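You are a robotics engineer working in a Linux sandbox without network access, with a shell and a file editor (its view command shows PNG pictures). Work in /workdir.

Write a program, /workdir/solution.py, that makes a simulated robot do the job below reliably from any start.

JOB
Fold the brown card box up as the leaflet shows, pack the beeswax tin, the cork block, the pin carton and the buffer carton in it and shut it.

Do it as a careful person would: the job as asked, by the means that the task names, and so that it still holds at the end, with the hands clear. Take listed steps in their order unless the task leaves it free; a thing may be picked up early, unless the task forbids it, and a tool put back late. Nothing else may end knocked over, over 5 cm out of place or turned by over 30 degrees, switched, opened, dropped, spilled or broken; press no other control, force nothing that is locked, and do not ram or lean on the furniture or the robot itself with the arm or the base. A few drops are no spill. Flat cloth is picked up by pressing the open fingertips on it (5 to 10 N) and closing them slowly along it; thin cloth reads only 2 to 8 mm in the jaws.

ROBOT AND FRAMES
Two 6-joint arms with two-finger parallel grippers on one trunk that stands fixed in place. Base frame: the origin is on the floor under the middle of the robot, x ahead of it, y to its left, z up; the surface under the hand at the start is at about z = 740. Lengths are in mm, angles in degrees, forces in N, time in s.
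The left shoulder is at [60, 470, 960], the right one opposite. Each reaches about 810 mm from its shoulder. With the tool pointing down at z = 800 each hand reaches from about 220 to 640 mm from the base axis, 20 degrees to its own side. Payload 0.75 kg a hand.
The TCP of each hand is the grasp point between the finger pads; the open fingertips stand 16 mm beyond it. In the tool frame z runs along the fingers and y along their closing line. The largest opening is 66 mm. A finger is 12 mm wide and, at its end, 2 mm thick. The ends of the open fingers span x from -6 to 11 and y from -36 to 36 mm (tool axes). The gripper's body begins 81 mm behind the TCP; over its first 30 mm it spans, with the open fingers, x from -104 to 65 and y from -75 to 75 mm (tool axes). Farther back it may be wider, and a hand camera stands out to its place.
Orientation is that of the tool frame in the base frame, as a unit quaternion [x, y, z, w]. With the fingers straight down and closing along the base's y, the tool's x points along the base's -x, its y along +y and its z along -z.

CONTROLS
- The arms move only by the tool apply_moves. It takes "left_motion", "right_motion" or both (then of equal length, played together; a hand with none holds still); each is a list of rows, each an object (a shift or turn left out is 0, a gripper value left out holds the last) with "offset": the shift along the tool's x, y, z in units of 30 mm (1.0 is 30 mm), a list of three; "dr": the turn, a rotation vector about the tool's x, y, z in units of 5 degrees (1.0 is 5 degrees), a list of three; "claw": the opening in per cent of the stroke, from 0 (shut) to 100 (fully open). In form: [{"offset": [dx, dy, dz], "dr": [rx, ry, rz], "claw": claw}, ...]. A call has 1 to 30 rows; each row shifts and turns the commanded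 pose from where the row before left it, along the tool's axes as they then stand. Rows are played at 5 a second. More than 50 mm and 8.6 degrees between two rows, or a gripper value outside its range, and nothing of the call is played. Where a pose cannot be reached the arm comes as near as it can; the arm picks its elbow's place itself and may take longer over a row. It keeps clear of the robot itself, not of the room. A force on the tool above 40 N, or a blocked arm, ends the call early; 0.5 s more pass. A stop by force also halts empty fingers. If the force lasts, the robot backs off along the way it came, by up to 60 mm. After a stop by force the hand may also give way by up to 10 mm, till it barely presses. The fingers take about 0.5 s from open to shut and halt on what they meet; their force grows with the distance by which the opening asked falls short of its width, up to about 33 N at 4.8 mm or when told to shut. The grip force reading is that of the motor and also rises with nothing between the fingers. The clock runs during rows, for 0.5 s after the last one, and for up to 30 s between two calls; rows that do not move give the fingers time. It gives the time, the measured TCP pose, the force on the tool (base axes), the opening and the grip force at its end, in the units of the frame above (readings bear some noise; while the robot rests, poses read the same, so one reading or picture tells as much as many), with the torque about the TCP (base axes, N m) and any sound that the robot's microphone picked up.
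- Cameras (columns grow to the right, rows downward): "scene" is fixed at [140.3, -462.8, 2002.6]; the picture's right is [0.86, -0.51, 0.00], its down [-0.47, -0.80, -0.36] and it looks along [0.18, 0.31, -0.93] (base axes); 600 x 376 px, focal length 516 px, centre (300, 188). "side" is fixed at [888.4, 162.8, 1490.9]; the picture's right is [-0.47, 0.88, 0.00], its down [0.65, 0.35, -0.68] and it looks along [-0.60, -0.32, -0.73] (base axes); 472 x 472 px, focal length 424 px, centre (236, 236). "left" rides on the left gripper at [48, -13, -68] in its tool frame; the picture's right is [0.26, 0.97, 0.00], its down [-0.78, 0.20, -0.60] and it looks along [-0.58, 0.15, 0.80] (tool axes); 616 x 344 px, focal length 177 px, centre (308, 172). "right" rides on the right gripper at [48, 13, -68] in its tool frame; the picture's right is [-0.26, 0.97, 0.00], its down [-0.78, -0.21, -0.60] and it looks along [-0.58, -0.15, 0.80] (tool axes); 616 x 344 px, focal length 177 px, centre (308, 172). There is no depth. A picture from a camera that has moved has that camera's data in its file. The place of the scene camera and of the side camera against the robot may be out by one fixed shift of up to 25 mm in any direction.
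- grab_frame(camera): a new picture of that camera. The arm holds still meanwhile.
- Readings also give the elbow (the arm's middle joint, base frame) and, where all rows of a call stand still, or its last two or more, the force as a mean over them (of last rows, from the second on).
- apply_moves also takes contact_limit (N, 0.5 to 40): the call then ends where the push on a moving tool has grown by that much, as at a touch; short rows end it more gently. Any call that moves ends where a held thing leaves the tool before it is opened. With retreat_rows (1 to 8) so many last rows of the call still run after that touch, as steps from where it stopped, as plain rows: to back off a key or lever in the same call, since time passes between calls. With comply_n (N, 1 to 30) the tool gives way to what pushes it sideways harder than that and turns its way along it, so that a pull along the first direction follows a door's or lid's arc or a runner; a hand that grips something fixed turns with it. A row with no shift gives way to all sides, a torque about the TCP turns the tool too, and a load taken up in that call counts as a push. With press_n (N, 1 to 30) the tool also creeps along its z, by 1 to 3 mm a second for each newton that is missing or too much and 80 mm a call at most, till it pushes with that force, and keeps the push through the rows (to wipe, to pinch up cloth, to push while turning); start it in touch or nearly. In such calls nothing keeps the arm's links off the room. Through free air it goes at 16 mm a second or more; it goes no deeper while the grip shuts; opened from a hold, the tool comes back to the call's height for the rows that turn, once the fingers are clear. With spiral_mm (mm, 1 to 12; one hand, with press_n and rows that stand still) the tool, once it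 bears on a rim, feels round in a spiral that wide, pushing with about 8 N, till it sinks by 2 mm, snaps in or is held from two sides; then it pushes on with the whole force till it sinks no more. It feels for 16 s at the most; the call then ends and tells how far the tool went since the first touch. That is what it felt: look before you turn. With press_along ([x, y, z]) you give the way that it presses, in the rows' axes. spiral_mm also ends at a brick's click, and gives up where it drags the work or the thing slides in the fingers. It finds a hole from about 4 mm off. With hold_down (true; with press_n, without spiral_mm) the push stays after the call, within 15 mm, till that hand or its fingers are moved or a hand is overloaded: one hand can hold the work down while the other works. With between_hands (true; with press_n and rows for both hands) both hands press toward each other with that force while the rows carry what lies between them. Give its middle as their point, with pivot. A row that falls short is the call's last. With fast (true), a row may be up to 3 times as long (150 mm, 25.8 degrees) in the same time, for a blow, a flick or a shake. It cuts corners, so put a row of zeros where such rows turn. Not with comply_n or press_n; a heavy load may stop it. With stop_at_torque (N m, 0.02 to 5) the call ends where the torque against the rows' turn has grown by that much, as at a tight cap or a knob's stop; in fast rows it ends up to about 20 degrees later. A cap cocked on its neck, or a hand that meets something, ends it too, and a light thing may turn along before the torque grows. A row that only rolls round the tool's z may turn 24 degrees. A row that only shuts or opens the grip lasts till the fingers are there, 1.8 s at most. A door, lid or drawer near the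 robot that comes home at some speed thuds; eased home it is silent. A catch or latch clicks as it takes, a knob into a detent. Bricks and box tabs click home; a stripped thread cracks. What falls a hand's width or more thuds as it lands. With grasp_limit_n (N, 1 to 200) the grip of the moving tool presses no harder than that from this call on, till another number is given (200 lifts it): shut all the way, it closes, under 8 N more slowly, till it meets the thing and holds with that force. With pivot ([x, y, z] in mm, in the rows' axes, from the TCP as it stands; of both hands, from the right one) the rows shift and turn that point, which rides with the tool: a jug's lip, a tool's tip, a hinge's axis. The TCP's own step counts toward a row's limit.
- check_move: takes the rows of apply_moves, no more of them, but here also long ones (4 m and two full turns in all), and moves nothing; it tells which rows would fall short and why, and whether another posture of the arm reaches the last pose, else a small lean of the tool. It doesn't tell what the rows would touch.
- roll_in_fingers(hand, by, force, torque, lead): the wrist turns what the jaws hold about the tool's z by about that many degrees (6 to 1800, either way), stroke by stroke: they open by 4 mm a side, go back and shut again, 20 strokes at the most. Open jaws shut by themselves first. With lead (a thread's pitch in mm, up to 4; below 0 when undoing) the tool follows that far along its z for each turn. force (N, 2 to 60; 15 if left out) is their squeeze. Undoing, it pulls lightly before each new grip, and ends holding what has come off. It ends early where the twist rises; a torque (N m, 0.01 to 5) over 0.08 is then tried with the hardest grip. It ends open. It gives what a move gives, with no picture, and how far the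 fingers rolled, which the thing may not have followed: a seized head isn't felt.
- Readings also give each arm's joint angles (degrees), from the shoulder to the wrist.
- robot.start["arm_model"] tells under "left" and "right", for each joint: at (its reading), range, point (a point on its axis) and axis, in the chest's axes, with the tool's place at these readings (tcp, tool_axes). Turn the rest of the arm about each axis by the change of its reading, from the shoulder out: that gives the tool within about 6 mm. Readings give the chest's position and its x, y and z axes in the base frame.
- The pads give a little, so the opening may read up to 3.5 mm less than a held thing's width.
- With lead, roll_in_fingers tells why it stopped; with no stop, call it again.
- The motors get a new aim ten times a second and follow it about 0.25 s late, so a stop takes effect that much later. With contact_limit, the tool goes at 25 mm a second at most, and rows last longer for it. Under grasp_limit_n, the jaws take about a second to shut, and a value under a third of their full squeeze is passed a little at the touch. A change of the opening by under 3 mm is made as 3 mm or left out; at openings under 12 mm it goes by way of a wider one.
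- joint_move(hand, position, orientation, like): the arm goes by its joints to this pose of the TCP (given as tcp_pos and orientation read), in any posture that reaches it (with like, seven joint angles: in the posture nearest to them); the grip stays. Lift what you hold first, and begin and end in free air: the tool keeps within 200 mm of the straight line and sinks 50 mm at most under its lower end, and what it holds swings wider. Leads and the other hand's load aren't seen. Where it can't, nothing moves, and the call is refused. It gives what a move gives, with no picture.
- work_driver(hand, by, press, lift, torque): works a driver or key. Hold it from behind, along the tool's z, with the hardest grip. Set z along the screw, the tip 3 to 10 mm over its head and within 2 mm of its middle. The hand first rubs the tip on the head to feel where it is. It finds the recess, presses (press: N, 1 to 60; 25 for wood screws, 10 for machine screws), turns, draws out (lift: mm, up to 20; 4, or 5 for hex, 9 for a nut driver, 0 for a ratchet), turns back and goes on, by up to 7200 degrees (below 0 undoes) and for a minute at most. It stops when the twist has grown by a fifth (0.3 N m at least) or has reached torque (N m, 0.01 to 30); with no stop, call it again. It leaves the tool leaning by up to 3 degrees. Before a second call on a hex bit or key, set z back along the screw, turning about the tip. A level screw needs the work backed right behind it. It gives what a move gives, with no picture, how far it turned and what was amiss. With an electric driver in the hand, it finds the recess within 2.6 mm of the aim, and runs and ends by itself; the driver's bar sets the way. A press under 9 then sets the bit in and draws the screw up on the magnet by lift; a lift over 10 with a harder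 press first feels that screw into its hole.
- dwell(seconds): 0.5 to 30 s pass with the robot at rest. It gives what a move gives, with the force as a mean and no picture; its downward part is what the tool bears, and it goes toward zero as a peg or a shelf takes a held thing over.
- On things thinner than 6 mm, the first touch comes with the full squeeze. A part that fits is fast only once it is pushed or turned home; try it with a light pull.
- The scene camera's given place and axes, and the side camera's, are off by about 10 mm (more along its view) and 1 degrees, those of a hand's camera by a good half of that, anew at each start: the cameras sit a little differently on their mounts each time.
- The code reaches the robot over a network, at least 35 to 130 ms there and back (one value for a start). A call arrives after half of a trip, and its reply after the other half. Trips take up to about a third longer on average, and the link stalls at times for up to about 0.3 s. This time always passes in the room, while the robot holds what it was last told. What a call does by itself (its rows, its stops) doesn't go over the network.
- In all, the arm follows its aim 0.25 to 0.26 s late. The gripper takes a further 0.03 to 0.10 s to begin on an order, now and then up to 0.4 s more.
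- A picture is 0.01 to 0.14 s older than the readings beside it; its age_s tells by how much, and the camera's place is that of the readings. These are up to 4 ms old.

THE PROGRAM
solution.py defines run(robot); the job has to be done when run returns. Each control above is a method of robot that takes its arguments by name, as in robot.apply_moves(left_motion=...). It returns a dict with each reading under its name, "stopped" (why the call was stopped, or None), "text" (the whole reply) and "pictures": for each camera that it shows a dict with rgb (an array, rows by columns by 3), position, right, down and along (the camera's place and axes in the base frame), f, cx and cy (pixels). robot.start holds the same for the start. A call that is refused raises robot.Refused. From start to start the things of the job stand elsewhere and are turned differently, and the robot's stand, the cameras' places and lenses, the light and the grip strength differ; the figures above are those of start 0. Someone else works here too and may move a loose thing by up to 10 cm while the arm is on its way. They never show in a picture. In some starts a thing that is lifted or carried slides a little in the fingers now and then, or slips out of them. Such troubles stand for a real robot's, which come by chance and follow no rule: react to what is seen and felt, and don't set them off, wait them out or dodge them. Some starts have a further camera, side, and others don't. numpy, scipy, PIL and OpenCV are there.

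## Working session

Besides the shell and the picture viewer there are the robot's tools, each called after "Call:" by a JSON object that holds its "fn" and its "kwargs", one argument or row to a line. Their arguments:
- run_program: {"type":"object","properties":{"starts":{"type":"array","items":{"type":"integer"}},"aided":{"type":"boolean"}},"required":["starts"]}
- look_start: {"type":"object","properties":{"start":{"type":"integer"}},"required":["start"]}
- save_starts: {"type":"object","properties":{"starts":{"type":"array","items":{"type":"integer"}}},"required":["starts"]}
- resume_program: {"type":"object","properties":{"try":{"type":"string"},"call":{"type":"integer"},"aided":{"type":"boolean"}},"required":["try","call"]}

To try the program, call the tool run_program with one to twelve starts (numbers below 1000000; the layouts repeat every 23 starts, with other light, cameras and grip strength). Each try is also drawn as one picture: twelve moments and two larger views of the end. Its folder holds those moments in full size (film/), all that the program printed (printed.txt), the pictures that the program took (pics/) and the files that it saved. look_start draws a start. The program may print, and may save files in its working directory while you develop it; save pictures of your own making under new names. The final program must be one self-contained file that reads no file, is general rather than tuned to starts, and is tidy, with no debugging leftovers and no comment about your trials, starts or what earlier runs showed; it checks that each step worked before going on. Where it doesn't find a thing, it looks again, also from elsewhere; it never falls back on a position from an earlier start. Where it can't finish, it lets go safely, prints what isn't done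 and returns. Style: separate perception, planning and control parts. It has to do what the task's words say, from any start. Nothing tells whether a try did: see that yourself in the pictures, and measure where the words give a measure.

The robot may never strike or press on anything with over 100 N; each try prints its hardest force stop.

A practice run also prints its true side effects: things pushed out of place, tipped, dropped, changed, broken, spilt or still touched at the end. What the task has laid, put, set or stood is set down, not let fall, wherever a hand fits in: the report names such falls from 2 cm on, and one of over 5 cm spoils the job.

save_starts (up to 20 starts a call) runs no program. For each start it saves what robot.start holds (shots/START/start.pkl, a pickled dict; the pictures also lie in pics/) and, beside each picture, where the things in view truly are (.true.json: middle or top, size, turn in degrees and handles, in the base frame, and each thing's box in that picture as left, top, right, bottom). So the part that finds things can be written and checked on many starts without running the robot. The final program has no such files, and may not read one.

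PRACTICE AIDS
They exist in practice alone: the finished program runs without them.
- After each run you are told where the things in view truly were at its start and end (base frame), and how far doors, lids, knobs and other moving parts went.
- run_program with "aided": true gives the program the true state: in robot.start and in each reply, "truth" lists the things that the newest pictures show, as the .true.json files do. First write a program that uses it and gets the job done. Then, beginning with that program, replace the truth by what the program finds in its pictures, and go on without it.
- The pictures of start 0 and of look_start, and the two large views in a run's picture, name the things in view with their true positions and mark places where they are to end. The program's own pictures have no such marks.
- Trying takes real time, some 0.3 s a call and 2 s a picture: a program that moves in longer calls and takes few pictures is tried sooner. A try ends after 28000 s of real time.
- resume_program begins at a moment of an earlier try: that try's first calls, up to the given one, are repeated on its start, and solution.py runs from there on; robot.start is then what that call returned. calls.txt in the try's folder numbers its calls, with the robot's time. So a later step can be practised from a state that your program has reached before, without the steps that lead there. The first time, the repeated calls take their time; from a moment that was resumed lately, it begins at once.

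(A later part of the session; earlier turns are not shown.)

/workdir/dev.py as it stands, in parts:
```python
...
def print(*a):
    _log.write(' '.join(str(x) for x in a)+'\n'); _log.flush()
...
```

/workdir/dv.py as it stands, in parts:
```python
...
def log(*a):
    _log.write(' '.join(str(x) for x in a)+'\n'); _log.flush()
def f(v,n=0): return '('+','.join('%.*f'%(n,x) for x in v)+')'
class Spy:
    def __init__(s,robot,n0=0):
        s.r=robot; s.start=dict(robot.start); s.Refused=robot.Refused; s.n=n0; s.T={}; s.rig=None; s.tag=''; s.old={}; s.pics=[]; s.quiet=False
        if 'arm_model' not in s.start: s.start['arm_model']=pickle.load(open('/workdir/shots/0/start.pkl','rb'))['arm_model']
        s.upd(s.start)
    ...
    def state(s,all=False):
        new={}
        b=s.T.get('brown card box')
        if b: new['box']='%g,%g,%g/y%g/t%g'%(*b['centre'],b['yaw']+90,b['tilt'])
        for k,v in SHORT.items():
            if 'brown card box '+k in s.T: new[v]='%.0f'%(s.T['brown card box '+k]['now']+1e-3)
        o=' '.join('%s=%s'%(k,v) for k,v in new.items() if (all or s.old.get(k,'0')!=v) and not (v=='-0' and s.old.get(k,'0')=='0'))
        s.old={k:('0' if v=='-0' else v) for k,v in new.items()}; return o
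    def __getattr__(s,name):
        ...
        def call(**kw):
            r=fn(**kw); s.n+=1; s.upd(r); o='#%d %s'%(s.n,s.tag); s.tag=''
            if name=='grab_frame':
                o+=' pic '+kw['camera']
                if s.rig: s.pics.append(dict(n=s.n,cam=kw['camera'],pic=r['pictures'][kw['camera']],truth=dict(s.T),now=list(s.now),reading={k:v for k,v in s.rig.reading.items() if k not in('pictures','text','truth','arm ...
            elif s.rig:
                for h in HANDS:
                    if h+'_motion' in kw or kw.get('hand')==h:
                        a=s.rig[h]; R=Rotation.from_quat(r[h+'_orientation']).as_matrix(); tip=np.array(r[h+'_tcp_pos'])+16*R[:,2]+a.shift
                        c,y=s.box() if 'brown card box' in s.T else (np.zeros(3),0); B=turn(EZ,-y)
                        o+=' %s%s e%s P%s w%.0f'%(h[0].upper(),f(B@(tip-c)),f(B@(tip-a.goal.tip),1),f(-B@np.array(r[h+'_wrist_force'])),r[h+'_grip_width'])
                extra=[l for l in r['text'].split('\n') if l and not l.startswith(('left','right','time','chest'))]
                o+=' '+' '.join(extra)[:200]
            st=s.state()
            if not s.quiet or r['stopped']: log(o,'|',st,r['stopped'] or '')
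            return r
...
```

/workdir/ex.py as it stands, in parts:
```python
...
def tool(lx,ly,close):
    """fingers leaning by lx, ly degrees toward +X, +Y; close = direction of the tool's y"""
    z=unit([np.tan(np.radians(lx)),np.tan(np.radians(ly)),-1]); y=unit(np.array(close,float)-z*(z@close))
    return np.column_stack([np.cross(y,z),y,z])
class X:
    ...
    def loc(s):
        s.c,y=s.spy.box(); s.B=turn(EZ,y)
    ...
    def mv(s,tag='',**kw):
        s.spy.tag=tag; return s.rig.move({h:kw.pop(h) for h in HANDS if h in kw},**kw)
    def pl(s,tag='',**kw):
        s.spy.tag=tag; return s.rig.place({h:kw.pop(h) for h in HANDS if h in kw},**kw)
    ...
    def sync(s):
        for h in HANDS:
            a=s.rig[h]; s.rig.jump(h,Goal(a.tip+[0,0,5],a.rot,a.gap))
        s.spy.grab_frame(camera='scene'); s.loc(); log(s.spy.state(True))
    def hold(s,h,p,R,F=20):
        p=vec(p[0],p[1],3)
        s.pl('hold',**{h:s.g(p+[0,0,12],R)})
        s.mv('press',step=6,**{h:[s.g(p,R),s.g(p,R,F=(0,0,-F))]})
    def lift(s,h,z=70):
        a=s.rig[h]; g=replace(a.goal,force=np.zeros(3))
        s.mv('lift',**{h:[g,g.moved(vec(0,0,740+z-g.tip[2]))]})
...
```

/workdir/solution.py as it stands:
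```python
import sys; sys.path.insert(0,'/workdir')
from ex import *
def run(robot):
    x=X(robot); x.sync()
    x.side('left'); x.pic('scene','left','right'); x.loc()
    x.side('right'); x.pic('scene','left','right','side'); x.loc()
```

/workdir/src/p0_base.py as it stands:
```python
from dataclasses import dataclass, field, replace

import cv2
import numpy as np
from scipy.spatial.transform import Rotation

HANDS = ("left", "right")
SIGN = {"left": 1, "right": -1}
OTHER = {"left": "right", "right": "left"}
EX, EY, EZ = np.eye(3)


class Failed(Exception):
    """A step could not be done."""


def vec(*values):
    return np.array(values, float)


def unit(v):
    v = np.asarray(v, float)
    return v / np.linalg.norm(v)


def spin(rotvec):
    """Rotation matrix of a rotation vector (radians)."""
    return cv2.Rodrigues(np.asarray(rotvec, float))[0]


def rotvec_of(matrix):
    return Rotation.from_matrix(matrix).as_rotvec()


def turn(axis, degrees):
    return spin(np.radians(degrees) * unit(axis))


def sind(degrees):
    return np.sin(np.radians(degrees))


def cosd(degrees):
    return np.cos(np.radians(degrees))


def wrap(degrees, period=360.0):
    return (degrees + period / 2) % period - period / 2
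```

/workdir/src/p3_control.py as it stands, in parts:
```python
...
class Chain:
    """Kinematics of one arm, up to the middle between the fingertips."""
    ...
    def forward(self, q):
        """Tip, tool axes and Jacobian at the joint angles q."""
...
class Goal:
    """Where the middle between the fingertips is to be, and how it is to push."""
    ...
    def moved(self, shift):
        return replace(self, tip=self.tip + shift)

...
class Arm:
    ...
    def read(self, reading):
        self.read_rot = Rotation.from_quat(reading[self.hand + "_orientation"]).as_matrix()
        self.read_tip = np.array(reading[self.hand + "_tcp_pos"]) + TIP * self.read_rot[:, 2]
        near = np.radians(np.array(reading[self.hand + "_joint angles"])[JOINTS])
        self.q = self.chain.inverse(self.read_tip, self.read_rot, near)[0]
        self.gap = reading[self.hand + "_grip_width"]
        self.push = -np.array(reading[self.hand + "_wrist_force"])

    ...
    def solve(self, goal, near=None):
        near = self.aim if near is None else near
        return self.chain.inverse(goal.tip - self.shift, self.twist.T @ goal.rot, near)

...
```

```bash
cd /workdir && cat runs/006_start18/solution.py; cut -c1-200 runs/006_start18/log.txt | head -40
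```

```text
import sys; sys.path.insert(0,'/workdir')
from dev import *
def run(robot):
    a=A(robot)
    c,B=a.box()
    P=lambda x,y,z: c+B@np.array([x,y,z],float)
    T=lambda t: B@rotx(t)@D     # positive: fingers point to +y
    RL=T(-40)
    a.go(left=(P(0,10,80),RL,0),right=(P(0,-165,80),T(12),0))
    a.pic('scene')
    a.go(left=(P(0,10,15),RL,0),right=(P(0,-168,15),T(12),0))
    a.go(left=(P(0,10,-20),RL,0),right=(P(0,-168,-8),T(12),0),step=5)
    a.go(right=(P(0,-168,-3),T(12),0),step=2)
    for y in (-160,-152,-145):
        a.go(right=(P(0,y,-3),T(12),0),step=2)
    a.pic('right')
    for y,z in ((-145,2),(-145,6),(-144,10),(-143,15),(-140,22)):
        a.go(right=(P(0,y,z),T(12),0),step=2)
    a.pic('right')
    for y,z in ((-132,26),(-122,30),(-110,32),(-100,32)):
        a.go(right=(P(0,y,z),T(12),0),step=3)
    a.pic('right')
    a.go(right=(P(0,-165,30),T(12),0),step=5)
    a.go(right=(P(0,-165,30),T(12),0),step=5)
    a.pic('right')
#1  t1.8 l tip[320.1 -43.  829.4] err[1.9 1.1 9.4] F[0.4 0.  1.4] w0 r tip[ 335.1 -215.1  825.2] err[1.7 3.3 5.2] F[-0.4  0.   1.7] w0 | box [319.0, -54.0, 741.0] yaw 5.0 tilt 0 LS=0 RS=0 LFE=-0 RFE=-
#2 pic scene box [319.0, -54.0, 741.0] yaw 5.0 tilt 0 LS=0 RS=0 LFE=-0 RFE=-0 LBE=0 RBE=0 FW=-0 WT=-0 IW=-0 BW=-0
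#3  t2.9 l tip[319.3 -42.8 760.7] err[1.1 1.2 5.7] F[-0.9  2.4  1.9] w0 r tip[ 335.3 -218.2  759.8] err[1.7 3.2 4.8] F[-0.6  1.   1.5] w0 | box [319.0, -54.0, 741.0] yaw 5.0 tilt 0 LS=0 RS=0 LFE=-0 RF
#4  t4.9 l tip[324.1 -53.  743.2] err[ 6.  -8.9 23.2] F[-3.1  8.4 19.1] w0 r tip[ 335.7 -219.4  739.5] err[2.1 2.  7.5] F[-3.3 -4.  10.9] w0 | box [324.0, -63.0, 741.0] yaw 5.0 tilt 0 LS=0.1 RS=0.1 LF
#5  t6.0 r tip[ 335.7 -219.4  739.6] err[2.  2.  2.6] F[-3.  -1.8  8.6] w0 | box [324.0, -63.0, 741.0] yaw 5.0 tilt 0 LS=0.1 RS=0.1 LFE=-0 RFE=0 LBE=0.2 RBE=0.1 FW=0 WT=0 IW=0 BW=0.1 
#6  t7.4 r tip[ 334.9 -214.7  739.9] err[ 1.9 -1.3  2.9] F[-2.3 -1.2  1.3] w0 | box [324.0, -63.0, 741.0] yaw 5.0 tilt 0 LS=0.1 RS=0.1 LFE=-0 RFE=0 LBE=0.2 RBE=0.1 FW=0 WT=0 IW=0 BW=0.1 
#7  t8.8 r tip[ 335.4 -214.2  739.3] err[ 3.1 -8.8  2.3] F[-7.1 -9.4  8.8] w0 | box [324.0, -63.0, 741.0] yaw 5.0 tilt 0 LS=0.1 RS=0 LFE=-0 RFE=-0 LBE=0.2 RBE=0.1 FW=0 WT=0 IW=0 BW=0.1 
#8  t10.2 r tip[ 335.7 -214.   739.1] err[  4.1 -15.6   2.1] F[-11.  -19.5  21.1] w0 | box [324.0, -63.0, 741.0] yaw 5.0 tilt 0 LS=0.1 RS=0 LFE=-0 RFE=-0 LBE=0.2 RBE=0.1 FW=0 WT=0 IW=0 BW=0.1 
#9 pic right box [324.0, -63.0, 741.0] yaw 5.0 tilt 0 LS=0.1 RS=0 LFE=-0 RFE=-0 LBE=0.2 RBE=0.1 FW=0 WT=0 IW=0 BW=0.1
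#10  t11.5 r tip[ 335.6 -214.   739.3] err[  3.9 -15.5  -2.7] F[ -5.9 -13.3   5.1] w0 | box [325.0, -63.0, 741.0] yaw 5.0 tilt 0 LS=0.1 RS=0.1 LFE=-0 RFE=-0 LBE=0.2 RBE=0.1 FW=0 WT=0 IW=0 BW=0.1 
#11  t12.5 r tip[ 335.6 -213.9  739.4] err[  3.9 -15.5  -6.6] F[-1.6 -9.  -1.9] w0 | box [325.0, -63.0, 741.0] yaw 5.0 tilt 0 LS=0.1 RS=0.2 LFE=-0 RFE=-0 LBE=0.2 RBE=0.1 FW=0 WT=0 IW=0 BW=0.1 
#12  t13.7 r tip[ 335.6 -213.9  740.5] err[  4.  -16.4  -9.5] F[ 1.5 -7.3 -3.5] w0 | box [325.0, -63.0, 741.0] yaw 5.0 tilt 0 LS=0.1 RS=1.4 LFE=-0 RFE=-0 LBE=0.2 RBE=0.1 FW=0 WT=0 IW=0 BW=0.1 
#13  t14.9 r tip[ 335.5 -213.5  744.9] err[  4.  -17.1 -10.1] F[ 1.4 -6.8 -4.5] w0 | box [325.0, -63.0, 741.0] yaw 5.0 tilt 0 LS=0.1 RS=7.3 LFE=-0 RFE=-0 LBE=0.2 RBE=0.1 FW=0 WT=0 IW=0 BW=0.1 
#14  t16.3 r tip[ 328.5 -197.5  755. ] err[-2.7 -4.  -7. ] F[ 0.5 -0.6 -3. ] w0 | box [325.0, -63.0, 741.0] yaw 5.0 tilt 0 LS=0.1 RS=0 LFE=-0 RFE=-0 LBE=0.2 RBE=0.1 FW=0 WT=0 IW=0 BW=0.1 
#15 pic right box [325.0, -63.0, 741.0] yaw 5.0 tilt 0 LS=0.1 RS=0 LFE=-0 RFE=-0 LBE=0.2 RBE=0.1 FW=0 WT=0 IW=0 BW=0.1
#16  t17.5 r tip[ 328.3 -190.   759. ] err[-2.2 -4.5 -7. ] F[ 0.1  0.  -2.8] w0 | box [325.0, -64.0, 741.0] yaw 5.0 tilt 0 LS=0.1 RS=0 LFE=-0 RFE=-0 LBE=0.2 RBE=0.1 FW=0 WT=0 IW=0 BW=0.1 
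#17  t18.9 r tip[ 328.1 -180.1  764. ] err[-1.5 -4.6 -6. ] F[-0.2 -0.1 -1.9] w0 | box [325.0, -64.0, 741.0] yaw 5.0 tilt 0 LS=0.1 RS=0 LFE=-0 RFE=-0 LBE=0.2 RBE=0.1 FW=0 WT=0 IW=0 BW=0.1 
#18  t20.5 r tip[ 328.9 -166.3  770.4] err[ 0.3 -2.7 -1.6] F[-1.9 -1.8 -0.1] w0 | box [325.0, -64.0, 741.0] yaw 5.0 tilt 0 LS=0.1 RS=0 LFE=-0 RFE=-0 LBE=0.2 RBE=0.1 FW=0 WT=0 IW=0 BW=0.1 
#19  t21.9 r tip[ 329.5 -155.4  773.6] err[ 1.8 -1.8  1.6] F[-2.3 -2.9 -0.1] w0 | box [325.0, -64.0, 741.0] yaw 5.0 tilt 0 LS=0.1 RS=0 LFE=-0 RFE=-0 LBE=0.2 RBE=0.1 FW=0 WT=0 IW=0 BW=0.1 
#20 pic right box [325.0, -64.0, 741.0] yaw 5.0 tilt 0 LS=0.1 RS=0 LFE=-0 RFE=-0 LBE=0.2 RBE=0.1 FW=0 WT=0 IW=0 BW=0.1
#21  t25.4 r tip[ 331.9 -218.1  766.9] err[-1.5  0.3 -3.1] F[ 3.   2.4 -2.2] w0 | box [325.0, -64.0, 741.0] yaw 5.0 tilt 0 LS=0.1 RS=0 LFE=-0 RFE=-0 LBE=0.2 RBE=0.1 FW=0 WT=0 IW=0 BW=0.1 
#22  t26.2 r tip[ 331.8 -218.2  766.9] err[-1.6  0.2 -3.1] F[ 3.5  2.1 -1.8] w0 | box [325.0, -64.0, 741.0] yaw 5.0 tilt 0 LS=0.1 RS=0 LFE=-0 RFE=-0 LBE=0.2 RBE=0.1 FW=0 WT=0 IW=0 BW=0.1 
#23 pic right box [325.0, -64.0, 741.0] yaw 5.0 tilt 0 LS=0.1 RS=0 LFE=-0 RFE=-0 LBE=0.2 RBE=0.1 FW=0 WT=0 IW=0 BW=0.1
```

```bash
cd /workdir && python3 - <<'EOF'
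import re
s=open('dv.py').read()
s=s.replace("o+=' %s%s e%s P%s w%.0f'%(h[0].upper(),f(B@(tip-c)),","fg=s.finger.get(h); off=0 if fg is None else np.sign(R[:,1]@B.T@fg)*r[h+'_grip_width']/2*R[:,1]\n                        o+=' %s%s e%s P%s w%.0f'%(h[0].upper(),f(B@(tip+off-c),1 if fg is not None else 0),")
s=s.replace("s.quiet=False","s.quiet=False; s.finger={}")
s=s.replace("new[v]='%.0f'%(s.T['brown card box '+k]['now']+1e-3)","new[v]=('%.1f' if 0.4<abs(s.T['brown card box '+k]['now'])<20 else '%.0f')%(s.T['brown card box '+k]['now']+1e-3)")
open('dv.py','w').write(s)
EOF
cat > solution.py <<'EOF'
import sys; sys.path.insert(0,'/workdir')
from ex import *
def scoop(x,h,X0,edge,hinge,tilt,N,top=40,dz=2.5,down=5):
    sg=SIGN[h]; out=sg*EY; R=tool(0,-tilt*sg,EY); a=x.rig[h]; x.spy.finger={h:out}
    log('--- scoop',h,X0,'tilt',tilt,'N',N)
    x.mv('over',**{h:x.g((X0,sg*(edge+8),50),R,66,finger=out)})
    x.mv('down',step=6,**{h:[x.g((X0,sg*(edge+8),6),R,66,finger=out),x.g((X0,sg*(edge+8),-1),R,66,(0,0,-down),out)]})
    z0=a.tip[2]
    g=a.goal; g=replace(g,tip=vec(g.tip[0],g.tip[1],z0))
    x.mv('push',step=3,**{h:[replace(g.moved(x.B@(-8*out)),force=x.B@vec(0,0,-3)),replace(g.moved(x.B@(-8*out)),force=x.B@vec(0,-sg*N,-2))]})
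    p0=a.tip.copy(); r=edge-hinge; T=0
    for i in range(22):
        dzn=a.tip[2]-p0[2]; th=np.degrees(np.arcsin(np.clip(dzn/r,0,.95)))
        if th>top: break
        e=x.B@vec(0,sg*cosd(th),sind(th)); n=x.B@vec(0,-sg*sind(th),cosd(th))
        a.aim=a.q.copy(); before=a.tip.copy()
        tip=a.tip+dz*n; ex=x.B@EX; tip+=ex*(ex@(p0-tip))
        a.goal=replace(a.goal,tip=a.tip.copy())
        x.mv('T%.1f'%T,step=3,**{h:replace(a.goal,tip=tip,force=T*n-N*e)})
        T=np.clip(T+0.5*(dz-(a.tip-before)@n),0,10)
        if e@(a.tip-before)<-5: log('slipped'); break
    x.mv('off',**{h:[replace(a.goal,force=np.zeros(3)),x.g((X0,sg*(edge+10),50),R,66,finger=out)]})
    x.spy.finger={}
def run(robot):
    x=X(robot); x.sync()
    for h,X0,edge,hinge,tilt,N in(('left',0,149.7,106.5,20,9),('right',0,149.7,106.5,32,9),('right',174,137,102,20,15),('left',174,137,102,32,15)):
        sg=SIGN[h]; o=OTHER[h]; x.loc()
        Rh=tool(0,20*sg,EY); R=tool(0,-20*sg,EY); out=sg*EY
        x.mv('ready',**{o:x.g((X0,-sg*45,80),Rh),h:x.g((X0,sg*158,80),R,66,finger=out)})
        x.hold(o,(X0,-sg*45),Rh)
        scoop(x,h,X0,edge,hinge,tilt,N)
        x.lift(o)
EOF
python3 - <<'EOF'
s=open('/workdir/ex.py').read()
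s=s.replace("s.pl('hold',**{h:s.g(p+[0,0,12],R)})","s.mv('hold',**{h:s.g(p+[0,0,12],R)})")
open('/workdir/ex.py','w').write(s)
EOF
```

```text
(no output)
```

Call:
{"fn": "run_program", "kwargs": {
  "starts": [18],
  "aided": true
}}

```text
start 18: the program ran to its end; ended at 98 s after 82 calls; force stops 0; side effects: none; picture: runs/011_start18/film.png
truly, at the start (base frame, mm): brown card box middle [319.0, -54.0, 741.0], turned -85.0 degrees; beeswax tin middle [325.0, 183.0, 758.0], turned 134.0 degrees; brown card box inside top [321.0, -54.0, 743.0], turned -85.0 degrees; cork block middle [385.0, 240.0, 758.0], turned 142.0 degrees; pin carton middle [312.0, -390.0, 758.0], turned 54.0 degrees; buffer carton middle [384.0, -433.0, 758.0], turned 65.0 degrees; brown card box left side middle [308.0, 74.0, 741.0], turned to 0.0 degrees (shut 90.0, open 0.0); brown card box left back ear middle [391.0, 80.0, 741.0], turned to 0.0 degrees (shut 90.0, open 0.0); brown card box left front ear middle [223.0, 67.0, 741.0], turned to -0.0 degrees (shut 90.0, open 0.0); finish goods board middle [360.0, 216.0, 744.0], turned 134.0 degrees; brown card box right side middle [330.0, -182.0, 741.0], turned to 0.0 degrees (shut 90.0, open 0.0); brown card box left lid wing middle [473.0, 77.0, 741.0], turned to 0.0 degrees (shut 90.0, open 0.0); brown card box back wall middle [402.0, -47.0, 741.0], turned to -0.0 degrees (shut 90.0, open 0.0); brown card box right back ear middle [412.0, -174.0, 741.0], turned to 0.0 degrees (shut 90.0, open 0.0); brown card box right front ear middle [245.0, -188.0, 741.0], turned to -0.0 degrees (shut 90.0, open 0.0); brown card box front wall middle [236.0, -61.0, 741.0], turned to -0.0 degrees (shut 90.0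, open 0.0)
truly, at the end (base frame, mm): brown card box middle [332.0, -56.0, 742.0], turned -86.0 degrees; beeswax tin middle [325.0, 183.0, 758.0], turned 134.0 degrees; brown card box inside top [334.0, -55.0, 743.0], turned -86.0 degrees; cork block middle [385.0, 240.0, 758.0], turned 142.0 degrees; pin carton middle [312.0, -390.0, 758.0], turned 54.0 degrees; buffer carton middle [384.0, -433.0, 758.0], turned 65.0 degrees; brown card box left lid wing middle [488.0, 74.0, 742.0], turned to 0.1 degrees (shut 90.0, open 0.0); brown card box lid middle [493.0, -44.0, 741.0], turned to 0.0 degrees (shut 90.0, open 0.0); brown card box right lid wing middle [504.0, -157.0, 752.0], turned to 41.9 degrees (shut 90.0, open 0.0); brown card box lid flap middle [567.0, -39.0, 742.0], turned to 0.3 degrees (shut 90.0, open 0.0); brown card box left back ear middle [406.0, 77.0, 749.0], turned to 0.1 degrees (shut 90.0, open 0.0); brown card box back wall middle [416.0, -50.0, 742.0], turned to -0.0 degrees (shut 90.0, open 0.0); brown card box right back ear middle [424.0, -177.0, 742.0], turned to 0.2 degrees (shut 90.0, open 0.0); brown card box left side middle [324.0, 71.0, 749.0], turned to 19.3 degrees (shut 90.0, open 0.0); card box leaflet middle [701.0, -64.0, 873.0], turned -103.0 degrees; finish goods board middle [360.0, 216.0, 744.0], turned 134.0 degrees
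truly, parts that move: brown card box left side turns from 90 (shut) to 0 (open) degrees: 0 at the start, 0 to 47.4 on the way, 19.3 at the end; brown card box left back ear turns from 90 (shut) to 0 (open) degrees: 0 at the start, 0 to 0.1 on the way, 0.1 at the end; brown card box left front ear turns from 90 (shut) to 0 (open) degrees: -0 at the start, -0 to -0 on the way, 0 at the end; brown card box right side turns from 90 (shut) to 0 (open) degrees: 0 at the start, 0 to 12.1 on the way, 0 at the end; brown card box left lid wing turns from 90 (shut) to 0 (open) degrees: 0 at the start, 0 to 12.7 on the way, 0.1 at the end; brown card box back wall turns from 90 (shut) to 0 (open) degrees: -0 at the start, -0.1 to 0.1 on the way, -0 at the end; brown card box right back ear turns from 90 (shut) to 0 (open) degrees: 0 at the start, 0 to 0.2 on the way, 0.2 at the end; brown card box right front ear turns from 90 (shut) to 0 (open) degrees: -0 at the start, -0 to 0.1 on the way, 0.1 at the end
```

```bash
cd /workdir && ./L | sed 's/ w66//; s/ w0//' | cut -c1-120
```

```text
#1  L(34,141,264) e(-1.0,1.7,-1.8) P(3,-4,1)  | box=319,-54,741/y5/t0 
#2  R(18,-172,290) e(-1.6,-1.3,-0.6) P(3,2,1)  |  
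#3  pic scene |  
box=319,-54,741/y5/t0 LS=0 RS=0 LFE=0 RFE=0 LBE=0 RBE=0 FW=0 BW=0 LW=0
#4 ready L(-1,127,92) e(-0.6,0.2,1.2) P(-1,-0,-0) R(-0,-46,80) e(-0.3,-0.7,0.0) P(-1,-1,-3)  |  
#5 hold R(-1,-45,16) e(-1.4,0.2,0.7) P(-0,-0,-2)  |  
#6 press R(-2,-45,1) e(-2.0,-0.3,-1.9) P(0,1,-23)  |  
--- scoop left 0 tilt 20 N 9
#7 over L(-0.5,157.8,51.5) e(-0.5,0.2,1.5) P(0,0,-1)  |  
#8 down L(-2.1,159.8,-1.8) e(-1.9,2.1,-0.8) P(2,-5,-11)  |  
#9 push L(0.3,149.9,-1.5) e(0.1,0.2,0.3) P(3,-15,-7)  |  
#10 T0.0 L(0.3,149.9,-1.7) e(0.1,-0.0,-2.7) P(1,-10,2)  |  
#11 T1.3 L(0.4,149.8,-1.5) e(0.3,-0.1,-2.3) P(1,-10,3)  |  
#12 T2.5 L(-0.0,150.5,-1.1) e(0.6,-0.5,-2.0) P(-1,-12,3)  | box=320,-55,741/y5/t0 LS=0.8 
#13 T3.5 L(0.1,150.2,-0.7) e(0.8,-0.1,-2.2) P(1,-12,4)  | LS=1.1 
#14 T4.6 L(0.5,150.3,-0.3) e(1.3,0.1,-2.1) P(3,-13,5)  | LS=1.9 
#15 T5.6 L(-1.8,150.4,-0.0) e(1.5,-0.0,-2.2) P(1,-13,2)  | box=320,-55,741/y4/t0 LS=2.3 
#16 T6.7 L(-1.6,150.0,0.4) e(1.6,-0.3,-2.1) P(-0,-13,3)  | LS=2.7 
#17 T7.8 L(-1.4,150.6,0.6) e(1.6,-0.1,-2.2) P(0,-13,4)  | box=320,-56,741/y4/t0 LS=3.1 
#18 T8.9 L(-0.6,150.2,1.9) e(2.6,-0.2,-1.1) P(1,-13,4)  | LS=4.9 
#19 T9.4 L(-1.1,149.7,2.2) e(3.0,-0.3,-2.1) P(-0,-15,3)  | box=321,-56,741/y4/t0 LS=5.7 
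#20 T10.0 L(-0.3,150.2,4.8) e(3.7,-0.0,0.0) P(0,-13,3)  | box=321,-57,741/y4/t0 LS=8.7 
#21 T10.0 L(-0.5,149.8,6.2) e(4.3,-0.1,-1.0) P(-0,-14,4)  | box=322,-57,741/y4/t0 LS=11.1 
#22 T10.0 L(-0.2,149.4,7.6) e(5.0,0.2,-1.2) P(0,-14,5)  | LS=12.6 
#23 T10.0 L(0.4,149.5,8.9) e(5.5,-0.4,-0.9) P(-1,-13,4)  | box=322,-58,741/y4/t0 LS=14.7 
#24 T10.0 L(0.2,148.6,12.5) e(6.2,-1.1,1.3) P(0,-15,1)  | box=323,-59,741/y4/t0 LS=19.6 
#25 T9.2 L(0.6,145.1,20.4) e(6.6,-2.3,5.7) P(-1,-12,-2)  | LS=31 
#26 T6.1 L(1.0,138.1,29.8) e(6.9,-5.5,7.5) P(-3,-8,-4)  | LS=47 
#27 off L(-8.1,164.0,49.7) e(-1.7,-0.9,-0.3) P(-1,3,2)  | LS=19.4 
#28 lift R(-3,-39,68) e(0.2,1.7,-1.8) P(-0,0,2)  | box=323,-58,741/y4/t0 
#29 ready L(-2,45,79) e(-1.8,-0.2,-0.6) P(2,-4,-2) R(1,-127,91) e(0.7,0.5,0.1) P(-3,-2,2)  |  
#30 hold L(-0,43,15) e(-0.4,-1.5,-0.4) P(0,0,-0)  |  
#31 press L(-2,45,-1) e(-2.2,0.9,-4.4) P(-3,5,-17)  | box=323,-57,741/y4/t0 
--- scoop right 0 tilt 32 N 9
#32 over R(1.3,-159.5,49.8) e(1.1,-1.0,-0.4) P(-0,-1,-1)  |  
#33 down R(0.1,-161.0,-1.6) e(0.5,-2.4,-0.8) P(7,7,-12)  | LS=19.3 
#34 push R(2.2,-154.0,-1.4) e(2.8,-2.4,0.3) P(3,13,-5)  | box=323,-56,741/y4/t0 
#35 T0.0 R(2.3,-154.7,-0.0) e(-0.3,0.4,-1.1) P(-1,10,3)  | box=323,-55,741/y4/t0 RS=1.7 
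#36 T0.6 R(2.1,-154.7,1.9) e(-0.6,-0.1,-0.5) P(-3,8,4)  | RS=4.3 
#37 T0.8 R(2.0,-154.2,3.0) e(-0.6,0.3,-1.4) P(-3,7,5)  | RS=5.8 
#38 T1.5 R(2.2,-154.4,3.9) e(-0.5,-0.5,-1.6) P(-2,6,4)  | RS=7.3 
#39 T2.3 R(2.1,-153.6,6.0) e(-0.4,0.4,-0.4) P(-2,10,4)  | RS=9.9 
#40 T2.4 R(1.9,-153.3,7.6) e(-0.8,-0.2,-0.7) P(-3,8,4)  | RS=12.1 
#41 T2.8 R(-6.1,-136.6,14.5) e(-9.8,15.8,4.5) P(-0,0,3)  | RS=0 
slipped
#42 off R(0.4,-161.2,51.0) e(0.4,1.2,0.9) P(-3,-2,2)  |  
#43 lift L(-2,42,66) e(-1.8,-0.8,-3.8) P(0,-0,2)  | box=323,-56,741/y4/t0 
#44 ready L(175,47,76) e(0.9,1.6,-3.5) P(5,-5,-0) R(172,-127,90) e(-1.5,0.0,-1.0) P(4,3,-0)  |  
#45 hold L(176,45,14) e(1.6,-0.0,-1.0) P(0,0,-2)  |  
#46 press L(175,46,-2) e(1.0,1.5,-5.2) P(-6,7,-18)  | box=323,-56,742/y4/t0 
--- scoop right 174 tilt 20 N 15
#47 over R(172.8,-144.5,49.7) e(-1.3,0.3,-0.4) P(5,1,-1)  |  
#48 down R(172.3,-145.4,-0.3) e(-1.5,-0.8,0.6) P(4,3,-13) w65  |  
#49 push R(171.9,-136.8,-0.6) e(-0.6,2.9,0.1) P(2,16,-4)  | box=324,-53,742/y4/t0 
#50 T0.0 R(172.3,-136.0,-0.1) e(0.6,0.8,-2.0) P(-0,16,2)  |  
#51 T1.0 R(172.5,-135.5,0.4) e(0.8,0.4,-2.0) P(0,16,2)  | RW=1.2 
#52 T2.0 R(172.7,-136.2,0.9) e(0.9,0.2,-2.0) P(1,17,3)  | box=324,-52,742/y4/t0 RW=2.4 
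#53 T3.0 R(172.8,-135.2,2.9) e(2.1,0.8,-0.5) P(1,17,2)  | box=325,-52,742/y4/t0 RW=5.6 
#54 T3.2 R(173.2,-134.6,4.1) e(2.3,0.4,-1.2) P(-5,14,2)  | RW=7.3 
#55 T3.8 R(173.2,-135.4,4.3) e(2.4,-0.2,-2.3) P(-4,15,3)  | box=325,-51,742/y4/t0 RW=7.7 
#56 T4.9 R(173.4,-135.2,4.8) e(2.7,-0.2,-2.0) P(-6,14,2)  | RW=8.7 
#57 T5.9 R(173.5,-134.7,5.3) e(2.8,0.2,-1.9) P(-4,16,2)  | RW=9.6 
#58 T6.8 R(172.8,-134.2,6.2) e(3.2,0.0,-1.7) P(-4,15,3)  | box=326,-51,742/y4/t0 RW=10.8 
#59 T7.6 R(173.6,-133.4,7.4) e(4.0,0.3,-1.1) P(-5,14,2)  | RW=13.1 
#60 T8.2 R(171.6,-136.8,8.5) e(4.4,-0.1,-1.3) P(-6,15,2)  | box=326,-50,742/y5/t0 RW=15.3 
#61 T8.8 R(171.9,-133.5,14.8) e(5.8,2.2,4.0) P(-2,16,-2)  | box=327,-50,742/y5/t0 RW=26 
#62 T6.6 R(146.2,-72.7,33.3) e(-23.2,58.9,17.4) P(-1,-2,-1)  | RW=46 
slipped
#63 off R(165.3,-155.5,44.4) e(-1.5,-0.1,-5.7) P(-6,-2,2)  | RW=42 
#64 lift L(169,44,61) e(-0.5,2.7,-8.9) P(-1,-0,2)  | box=327,-52,742/y4/t0 
#65 ready L(174,129,84) e(0.2,1.8,-6.8) P(-5,4,2) R(172,-43,77) e(-2.4,1.7,-3.1) P(5,3,-1)  |  
#66 hold R(171,-43,13) e(-2.6,1.6,-1.6) P(-1,-0,-1)  |  
#67 press R(170,-44,1) e(-3.1,1.2,-2.0) P(-1,-1,-23)  | box=328,-52,742/y4/t0 
--- scoop left 174 tilt 32 N 15
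#68 over L(175.2,146.2,50.0) e(2.2,1.2,-0.4) P(-0,0,-2)  |  
#69 down L(171.6,147.2,-2.7) e(-1.1,2.5,-2.0) P(4,-5,-10) w65  |  
#70 push L(171.9,135.4,-2.9) e(-1.2,-1.5,0.2) P(4,-19,-6)  |  
#71 T0.0 L(172.1,135.2,-2.6) e(1.1,-1.2,-2.1) P(1,-17,2)  | box=329,-53,742/y4/t0 LW=0.8 
#72 T1.0 L(172.3,134.7,-0.1) e(2.1,-1.5,0.0) P(2,-17,2)  | box=330,-54,742/y4/t0 LW=4.8 
#73 T1.0 L(172.6,134.7,0.3) e(2.4,0.2,-2.1) P(-6,-12,3)  | LW=6.0 
#74 T2.1 L(172.5,134.5,0.1) e(2.2,0.1,-2.7) P(-8,-9,2)  | LW=5.5 
#75 T3.4 L(171.7,135.1,1.8) e(2.3,-0.4,-0.8) P(-5,-12,3)  | box=331,-55,742/y4/t0 LW=8.2 
#76 T3.8 L(171.6,135.0,2.1) e(2.3,0.2,-2.2) P(-5,-13,3)  | LW=8.7 
#77 T4.9 L(172.0,134.3,2.3) e(2.9,-0.3,-2.3) P(-5,-12,2)  | LW=9.0 
#78 T6.0 L(172.3,134.9,2.9) e(3.0,0.0,-1.9) P(-5,-13,3)  | box=331,-56,742/y4/t0 LW=10.4 
#79 T6.9 L(172.0,134.0,4.4) e(3.7,-0.6,-0.9) P(-3,-15,4)  | box=332,-56,742/y4/t0 LW=12.7 
#80 T7.3 L(120.9,79.9,15.3) e(-49.6,-52.7,9.2) P(-2,3,2)  | LW=0 
slipped
#81 off L(166.2,152.5,45.6) e(-3.2,1.3,-4.7) P(-4,2,3)  |  
#82 lift R(169,-41,64) e(-0.1,-0.1,-6.2) P(0,-1,3)  |  
```

```bash
cd /workdir && cat > solution.py <<'EOF'
import sys; sys.path.insert(0,'/workdir')
from ex import *
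def run(robot):
    x=X(robot); x.spy.quiet=True; x.sync(); rng=np.random.default_rng(int(robot.start['left_tcp_pos'][0])); rec=[]
    for i in range(70):
        t={}
        for h in HANDS:
            sg=SIGN[h]; a=x.rig[h]
            for k in range(200):
                p=vec(rng.uniform(280,510),rng.uniform(-60,330),rng.uniform(830,920))
                if (i//10)%2==(h=='left'): p[1]=rng.uniform(-150,100)
                else: p[1]=rng.uniform(330,400)
                p[1]*=sg
                R=tool(rng.uniform(-20,10),-sg*rng.uniform(0,30),turn(EZ,rng.uniform(-60,60))@EY)
                g=Goal(p,R,0); q,m=a.solve(g)
                if m<0.1 and np.degrees(abs(q-a.aim))[:5].min()>1.5 and np.degrees(q[2])>25: break
            t[h]=g
        if i%10==0:
            x.mv(**{h:Goal(vec(380,SIGN[h]*350,900),tool(0,0,EY)) for h in HANDS})
        x.mv(**t,step=35 if i%2 else 15)
        rec.append({h:dict(q=x.rig[h].q,c=x.rig[h].command,s=x.rig[h].slip,F=x.rig[h].push,M=x.rig.reading[h+'_moment'],fast=i%2) for h in HANDS})
    pickle.dump((x.spy.start['arm_model'],rec),open('rec.pkl','wb'))
EOF
```

```text
(no output)
```

Call:
{"fn": "run_program", "kwargs": {
  "starts": [19,2],
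  "aided": true
}}

```text
start 19: the program ran to its end; ended at 245 s after 80 calls; force stops 0; side effects: none; picture: runs/012_start19/film.png
truly, at the start (base frame, mm): brown card box middle [401.0, 5.0, 741.0], turned -92.0 degrees; beeswax tin middle [466.0, 332.0, 758.0], turned 50.0 degrees; brown card box inside top [403.0, 5.0, 743.0], turned -92.0 degrees; cork block middle [530.0, 278.0, 758.0], turned 58.0 degrees; pin carton middle [435.0, -262.0, 758.0], turned 54.0 degrees; buffer carton middle [507.0, -305.0, 758.0], turned 65.0 degrees; brown card box left front ear middle [321.0, 136.0, 741.0], turned to -0.0 degrees (shut 90.0, open 0.0); brown card box left side middle [406.0, 133.0, 741.0], turned to 0.0 degrees (shut 90.0, open 0.0); brown card box right front ear middle [311.0, -120.0, 741.0], turned to -0.0 degrees (shut 90.0, open 0.0); brown card box front wall middle [318.0, 8.0, 741.0], turned to -0.0 degrees (shut 90.0, open 0.0); brown card box right side middle [397.0, -123.0, 741.0], turned to 0.0 degrees (shut 90.0, open 0.0); brown card box wall top middle [293.0, 9.0, 741.0], turned to -0.0 degrees (shut 90.0, open 0.0); brown card box inner wall middle [269.0, 10.0, 741.0], turned to -0.0 degrees (shut 90.0, open 0.0); brown card box left back ear middle [488.0, 130.0, 741.0], turned to 0.0 degrees (shut 90.0, open 0.0); brown card box right back ear middle [479.0, -126.0, 741.0], turned to 0.0 degrees (shut 90.0, open 0.0); brown card box back wall middle [484.0, 2.0, 741.0], turned to -0.0 degrees (shut 90.0, open 0.0)
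truly, at the end (base frame, mm): brown card box middle [401.0, 5.0, 741.0], turned -92.0 degrees; beeswax tin middle [466.0, 332.0, 758.0], turned 50.0 degrees; brown card box inside top [403.0, 5.0, 743.0], turned -92.0 degrees; cork block middle [530.0, 278.0, 758.0], turned 58.0 degrees; pin carton middle [435.0, -262.0, 758.0], turned 54.0 degrees; buffer carton middle [507.0, -305.0, 758.0], turned 65.0 degrees; finish goods board middle [503.0, 301.0, 744.0], turned 50.0 degrees; brown card box front wall middle [318.0, 8.0, 741.0], turned to -0.0 degrees (shut 90.0, open 0.0); brown card box wall top middle [293.0, 9.0, 741.0], turned to -0.0 degrees (shut 90.0, open 0.0); brown card box inner wall middle [269.0, 10.0, 741.0], turned to -0.0 degrees (shut 90.0, open 0.0); brown card box back wall middle [484.0, 2.0, 741.0], turned to -0.0 degrees (shut 90.0, open 0.0); brown card box right side middle [397.0, -123.0, 741.0], turned to 0.0 degrees (shut 90.0, open 0.0); brown card box right front ear middle [311.0, -120.0, 741.0], turned to -0.0 degrees (shut 90.0, open 0.0); brown card box left side middle [406.0, 133.0, 741.0], turned to 0.0 degrees (shut 90.0, open 0.0); brown card box right back ear middle [479.0, -126.0, 741.0], turned to 0.0 degrees (shut 90.0, open 0.0); brown card box left front ear middle [321.0, 136.0, 741.0], turned to -0.0 degrees (shut 90.0, open 0.0)
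truly, parts that move: brown card box left front ear turns from 90 (shut) to 0 (open) degrees: -0 at the start, -0 to -0 on the way, -0 at the end; brown card box left side turns from 90 (shut) to 0 (open) degrees: 0 at the start, 0 to 0 on the way, 0 at the end; brown card box right front ear turns from 90 (shut) to 0 (open) degrees: -0 at the start, -0 to -0 on the way, -0 at the end; brown card box front wall turns from 90 (shut) to 0 (open) degrees: -0 at the start, -0 to -0 on the way, -0 at the end; brown card box right side turns from 90 (shut) to 0 (open) degrees: 0 at the start, 0 to 0 on the way, 0 at the end; brown card box wall top turns from 90 (shut) to 0 (open) degrees: -0 at the start, -0 to -0 on the way, -0 at the end; brown card box inner wall turns from 90 (shut) to 0 (open) degrees: -0 at the start, -0 to -0 on the way, -0 at the end; brown card box left back ear turns from 90 (shut) to 0 (open) degrees: 0 at the start, 0 to 0 on the way, 0 at the end

start 2: the program ran to its end; ended at 250 s after 80 calls; force stops 0; side effects: none; picture: runs/012_start2/film.png
truly, at the start (base frame, mm): brown card box middle [389.0, 21.0, 741.0], turned -96.0 degrees; beeswax tin middle [581.0, 278.0, 758.0], turned -77.0 degrees; brown card box inside top [391.0, 20.0, 743.0], turned -96.0 degrees; cork block middle [500.0, 260.0, 758.0], turned -69.0 degrees; pin carton middle [426.0, -344.0, 758.0], turned 138.0 degrees; buffer carton middle [477.0, -278.0, 758.0], turned 149.0 degrees; brown card box left front ear middle [317.0, 157.0, 741.0], turned to -0.0 degrees (shut 90.0, open 0.0); brown card box left side middle [402.0, 148.0, 741.0], turned to 0.0 degrees (shut 90.0, open 0.0); brown card box front wall middle [307.0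, 29.0, 741.0], turned to -0.0 degrees (shut 90.0, open 0.0); brown card box wall top middle [282.0, 32.0, 741.0], turned to -0.0 degrees (shut 90.0, open 0.0); brown card box right side middle [376.0, -107.0, 741.0], turned to 0.0 degrees (shut 90.0, open 0.0); brown card box inner wall middle [258.0, 34.0, 741.0], turned to -0.0 degrees (shut 90.0, open 0.0); brown card box right back ear middle [459.0, -115.0, 741.0], turned to 0.0 degrees (shut 90.0, open 0.0); brown card box right front ear middle [291.0, -98.0, 741.0], turned to -0.0 degrees (shut 90.0, open 0.0); spare goods board middle [455.0, -306.0, 744.0], turned 143.0 degrees; brown card box left back ear middle [485.0, 139.0, 741.0], turned to 0.0 degrees (shut 90.0, open 0.0)
truly, at the end (base frame, mm): brown card box middle [389.0, 21.0, 741.0], turned -96.0 degrees; beeswax tin middle [581.0, 278.0, 758.0], turned -77.0 degrees; brown card box inside top [391.0, 20.0, 743.0], turned -96.0 degrees; cork block middle [500.0, 260.0, 758.0], turned -69.0 degrees; pin carton middle [426.0, -344.0, 758.0], turned 138.0 degrees; buffer carton middle [477.0, -278.0, 758.0], turned 149.0 degrees; brown card box front wall middle [307.0, 29.0, 741.0], turned to -0.0 degrees (shut 90.0, open 0.0); finish goods board middle [534.0, 268.0, 744.0], turned -77.0 degrees; brown card box wall top middle [282.0, 32.0, 741.0], turned to -0.0 degrees (shut 90.0, open 0.0); brown card box back wall middle [472.0, 12.0, 741.0], turned to -0.0 degrees (shut 90.0, open 0.0); brown card box right side middle [376.0, -107.0, 741.0], turned to 0.0 degrees (shut 90.0, open 0.0); brown card box inner wall middle [258.0, 34.0, 741.0], turned to -0.0 degrees (shut 90.0, open 0.0); brown card box right front ear middle [291.0,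 -98.0, 741.0], turned to -0.0 degrees (shut 90.0, open 0.0); brown card box right back ear middle [459.0, -115.0, 741.0], turned to 0.0 degrees (shut 90.0, open 0.0); brown card box left side middle [402.0, 148.0, 741.0], turned to 0.0 degrees (shut 90.0, open 0.0); brown card box left front ear middle [317.0, 157.0, 741.0], turned to -0.0 degrees (shut 90.0, open 0.0)
truly, parts that move: brown card box left front ear turns from 90 (shut) to 0 (open) degrees: -0 at the start, -0 to -0 on the way, -0 at the end; brown card box left side turns from 90 (shut) to 0 (open) degrees: 0 at the start, 0 to 0 on the way, 0 at the end; brown card box front wall turns from 90 (shut) to 0 (open) degrees: -0 at the start, -0 to -0 on the way, -0 at the end; brown card box wall top turns from 90 (shut) to 0 (open) degrees: -0 at the start, -0 to -0 on the way, -0 at the end; brown card box right side turns from 90 (shut) to 0 (open) degrees: 0 at the start, 0 to 0 on the way, 0 at the end; brown card box inner wall turns from 90 (shut) to 0 (open) degrees: -0 at the start, -0 to -0 on the way, -0 at the end; brown card box right back ear turns from 90 (shut) to 0 (open) degrees: 0 at the start, 0 to 0 on the way, 0 at the end; brown card box right front ear turns from 90 (shut) to 0 (open) degrees: -0 at the start, -0 to -0 on the way, -0 at the end
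```

```bash
cd /workdir && cat > an3.py <<'EOF'
import sys,glob,pickle; sys.path.insert(0,'src')
from p3_control import *
np.set_printoptions(precision=2,suppress=True,linewidth=200)
for d in sorted(glob.glob('runs/012*')):
    m,rec=pickle.load(open(d+'/rec.pkl','rb'))
    for h in HANDS:
        ch=Chain(m[h],vec(0,0,960)); E=[];S=[];G=[]
        for r in rec:
            r=r[h]; tip,R,J=ch.forward(r['q']); Jw=J[:3]-np.cross(J[3:].T,130*R[:,2]).T
            E.append(np.degrees(r['q']-r['c'])); S.append(r['s']); G.append(-Jw[2]/1000)
        E,S,G=map(np.array,(E,S,G))
        print(d,h)
        for j in range(6):
            ok=abs(S[:,j])>0.99
            A=np.c_[np.ones(len(E)),G[:,j],-S[:,j],-S[:,j]*abs(G[:,j])][ok]
            c=np.linalg.lstsq(A,E[ok,j],rcond=1e-4)[0]; print(j,c,'rms %.3f'%np.std(A@c-E[ok,j]),'G',G[:,j].min().round(2),G[:,j].max().round(2))
EOF
python3 an3.py
```

```text
runs/012_start19 left
0 [-0.15  0.    0.13  0.  ] rms 0.254 G 0.0 0.0
1 [ 0.65  0.24 -0.12  1.93] rms 0.230 G 0.23 0.59
2 [-1.31  7.95  0.06  1.36] rms 0.389 G 0.18 0.32
3 [ 0.28 10.06  0.2  -1.68] rms 0.259 G -0.04 0.01
4 [ -0.09   0.07   0.49 -11.34] rms 0.263 G -0.03 0.04
5 [-0.4  -0.    0.17  0.  ] rms 0.438 G -0.0 0.0
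runs/012_start19 right
0 [0.05 0.   0.06 0.  ] rms 0.120 G -0.0 -0.0
1 [-0.66  3.86  0.34  1.08] rms 0.188 G 0.23 0.61
2 [ 0.9  -2.34  0.56 -0.39] rms 0.341 G 0.2 0.33
3 [-0.21  2.71  0.16  1.51] rms 0.186 G -0.04 0.01
4 [0.09 6.05 0.13 0.18] rms 0.246 G -0.03 0.04
5 [ 0.34 -0.    0.18  0.  ] rms 0.262 G -0.0 0.0
runs/012_start2 left
0 [-0.06  0.    0.09  0.  ] rms 0.211 G 0.0 0.0
1 [-0.26  2.59  0.24  1.28] rms 0.249 G 0.23 0.59
2 [ 0.62 -0.07  0.63 -0.71] rms 0.348 G 0.18 0.32
3 [0.17 8.11 0.11 2.83] rms 0.233 G -0.04 0.01
4 [-0.09  1.4   0.18  2.48] rms 0.248 G -0.03 0.04
5 [-0.1  -0.    0.31  0.  ] rms 0.362 G -0.0 0.0
runs/012_start2 right
0 [0.04 0.   0.12 0.  ] rms 0.178 G -0.0 -0.0
1 [-0.35  2.82  0.26  1.36] rms 0.320 G 0.23 0.61
2 [-0.13  2.03  0.41  0.44] rms 0.544 G 0.2 0.33
3 [-0.1   5.7   0.17 -0.3 ] rms 0.190 G -0.04 0.01
4 [0.16 0.6  0.12 3.91] rms 0.338 G -0.03 0.04
5 [ 0.25 -0.    0.23  0.  ] rms 0.290 G -0.0 0.0
```

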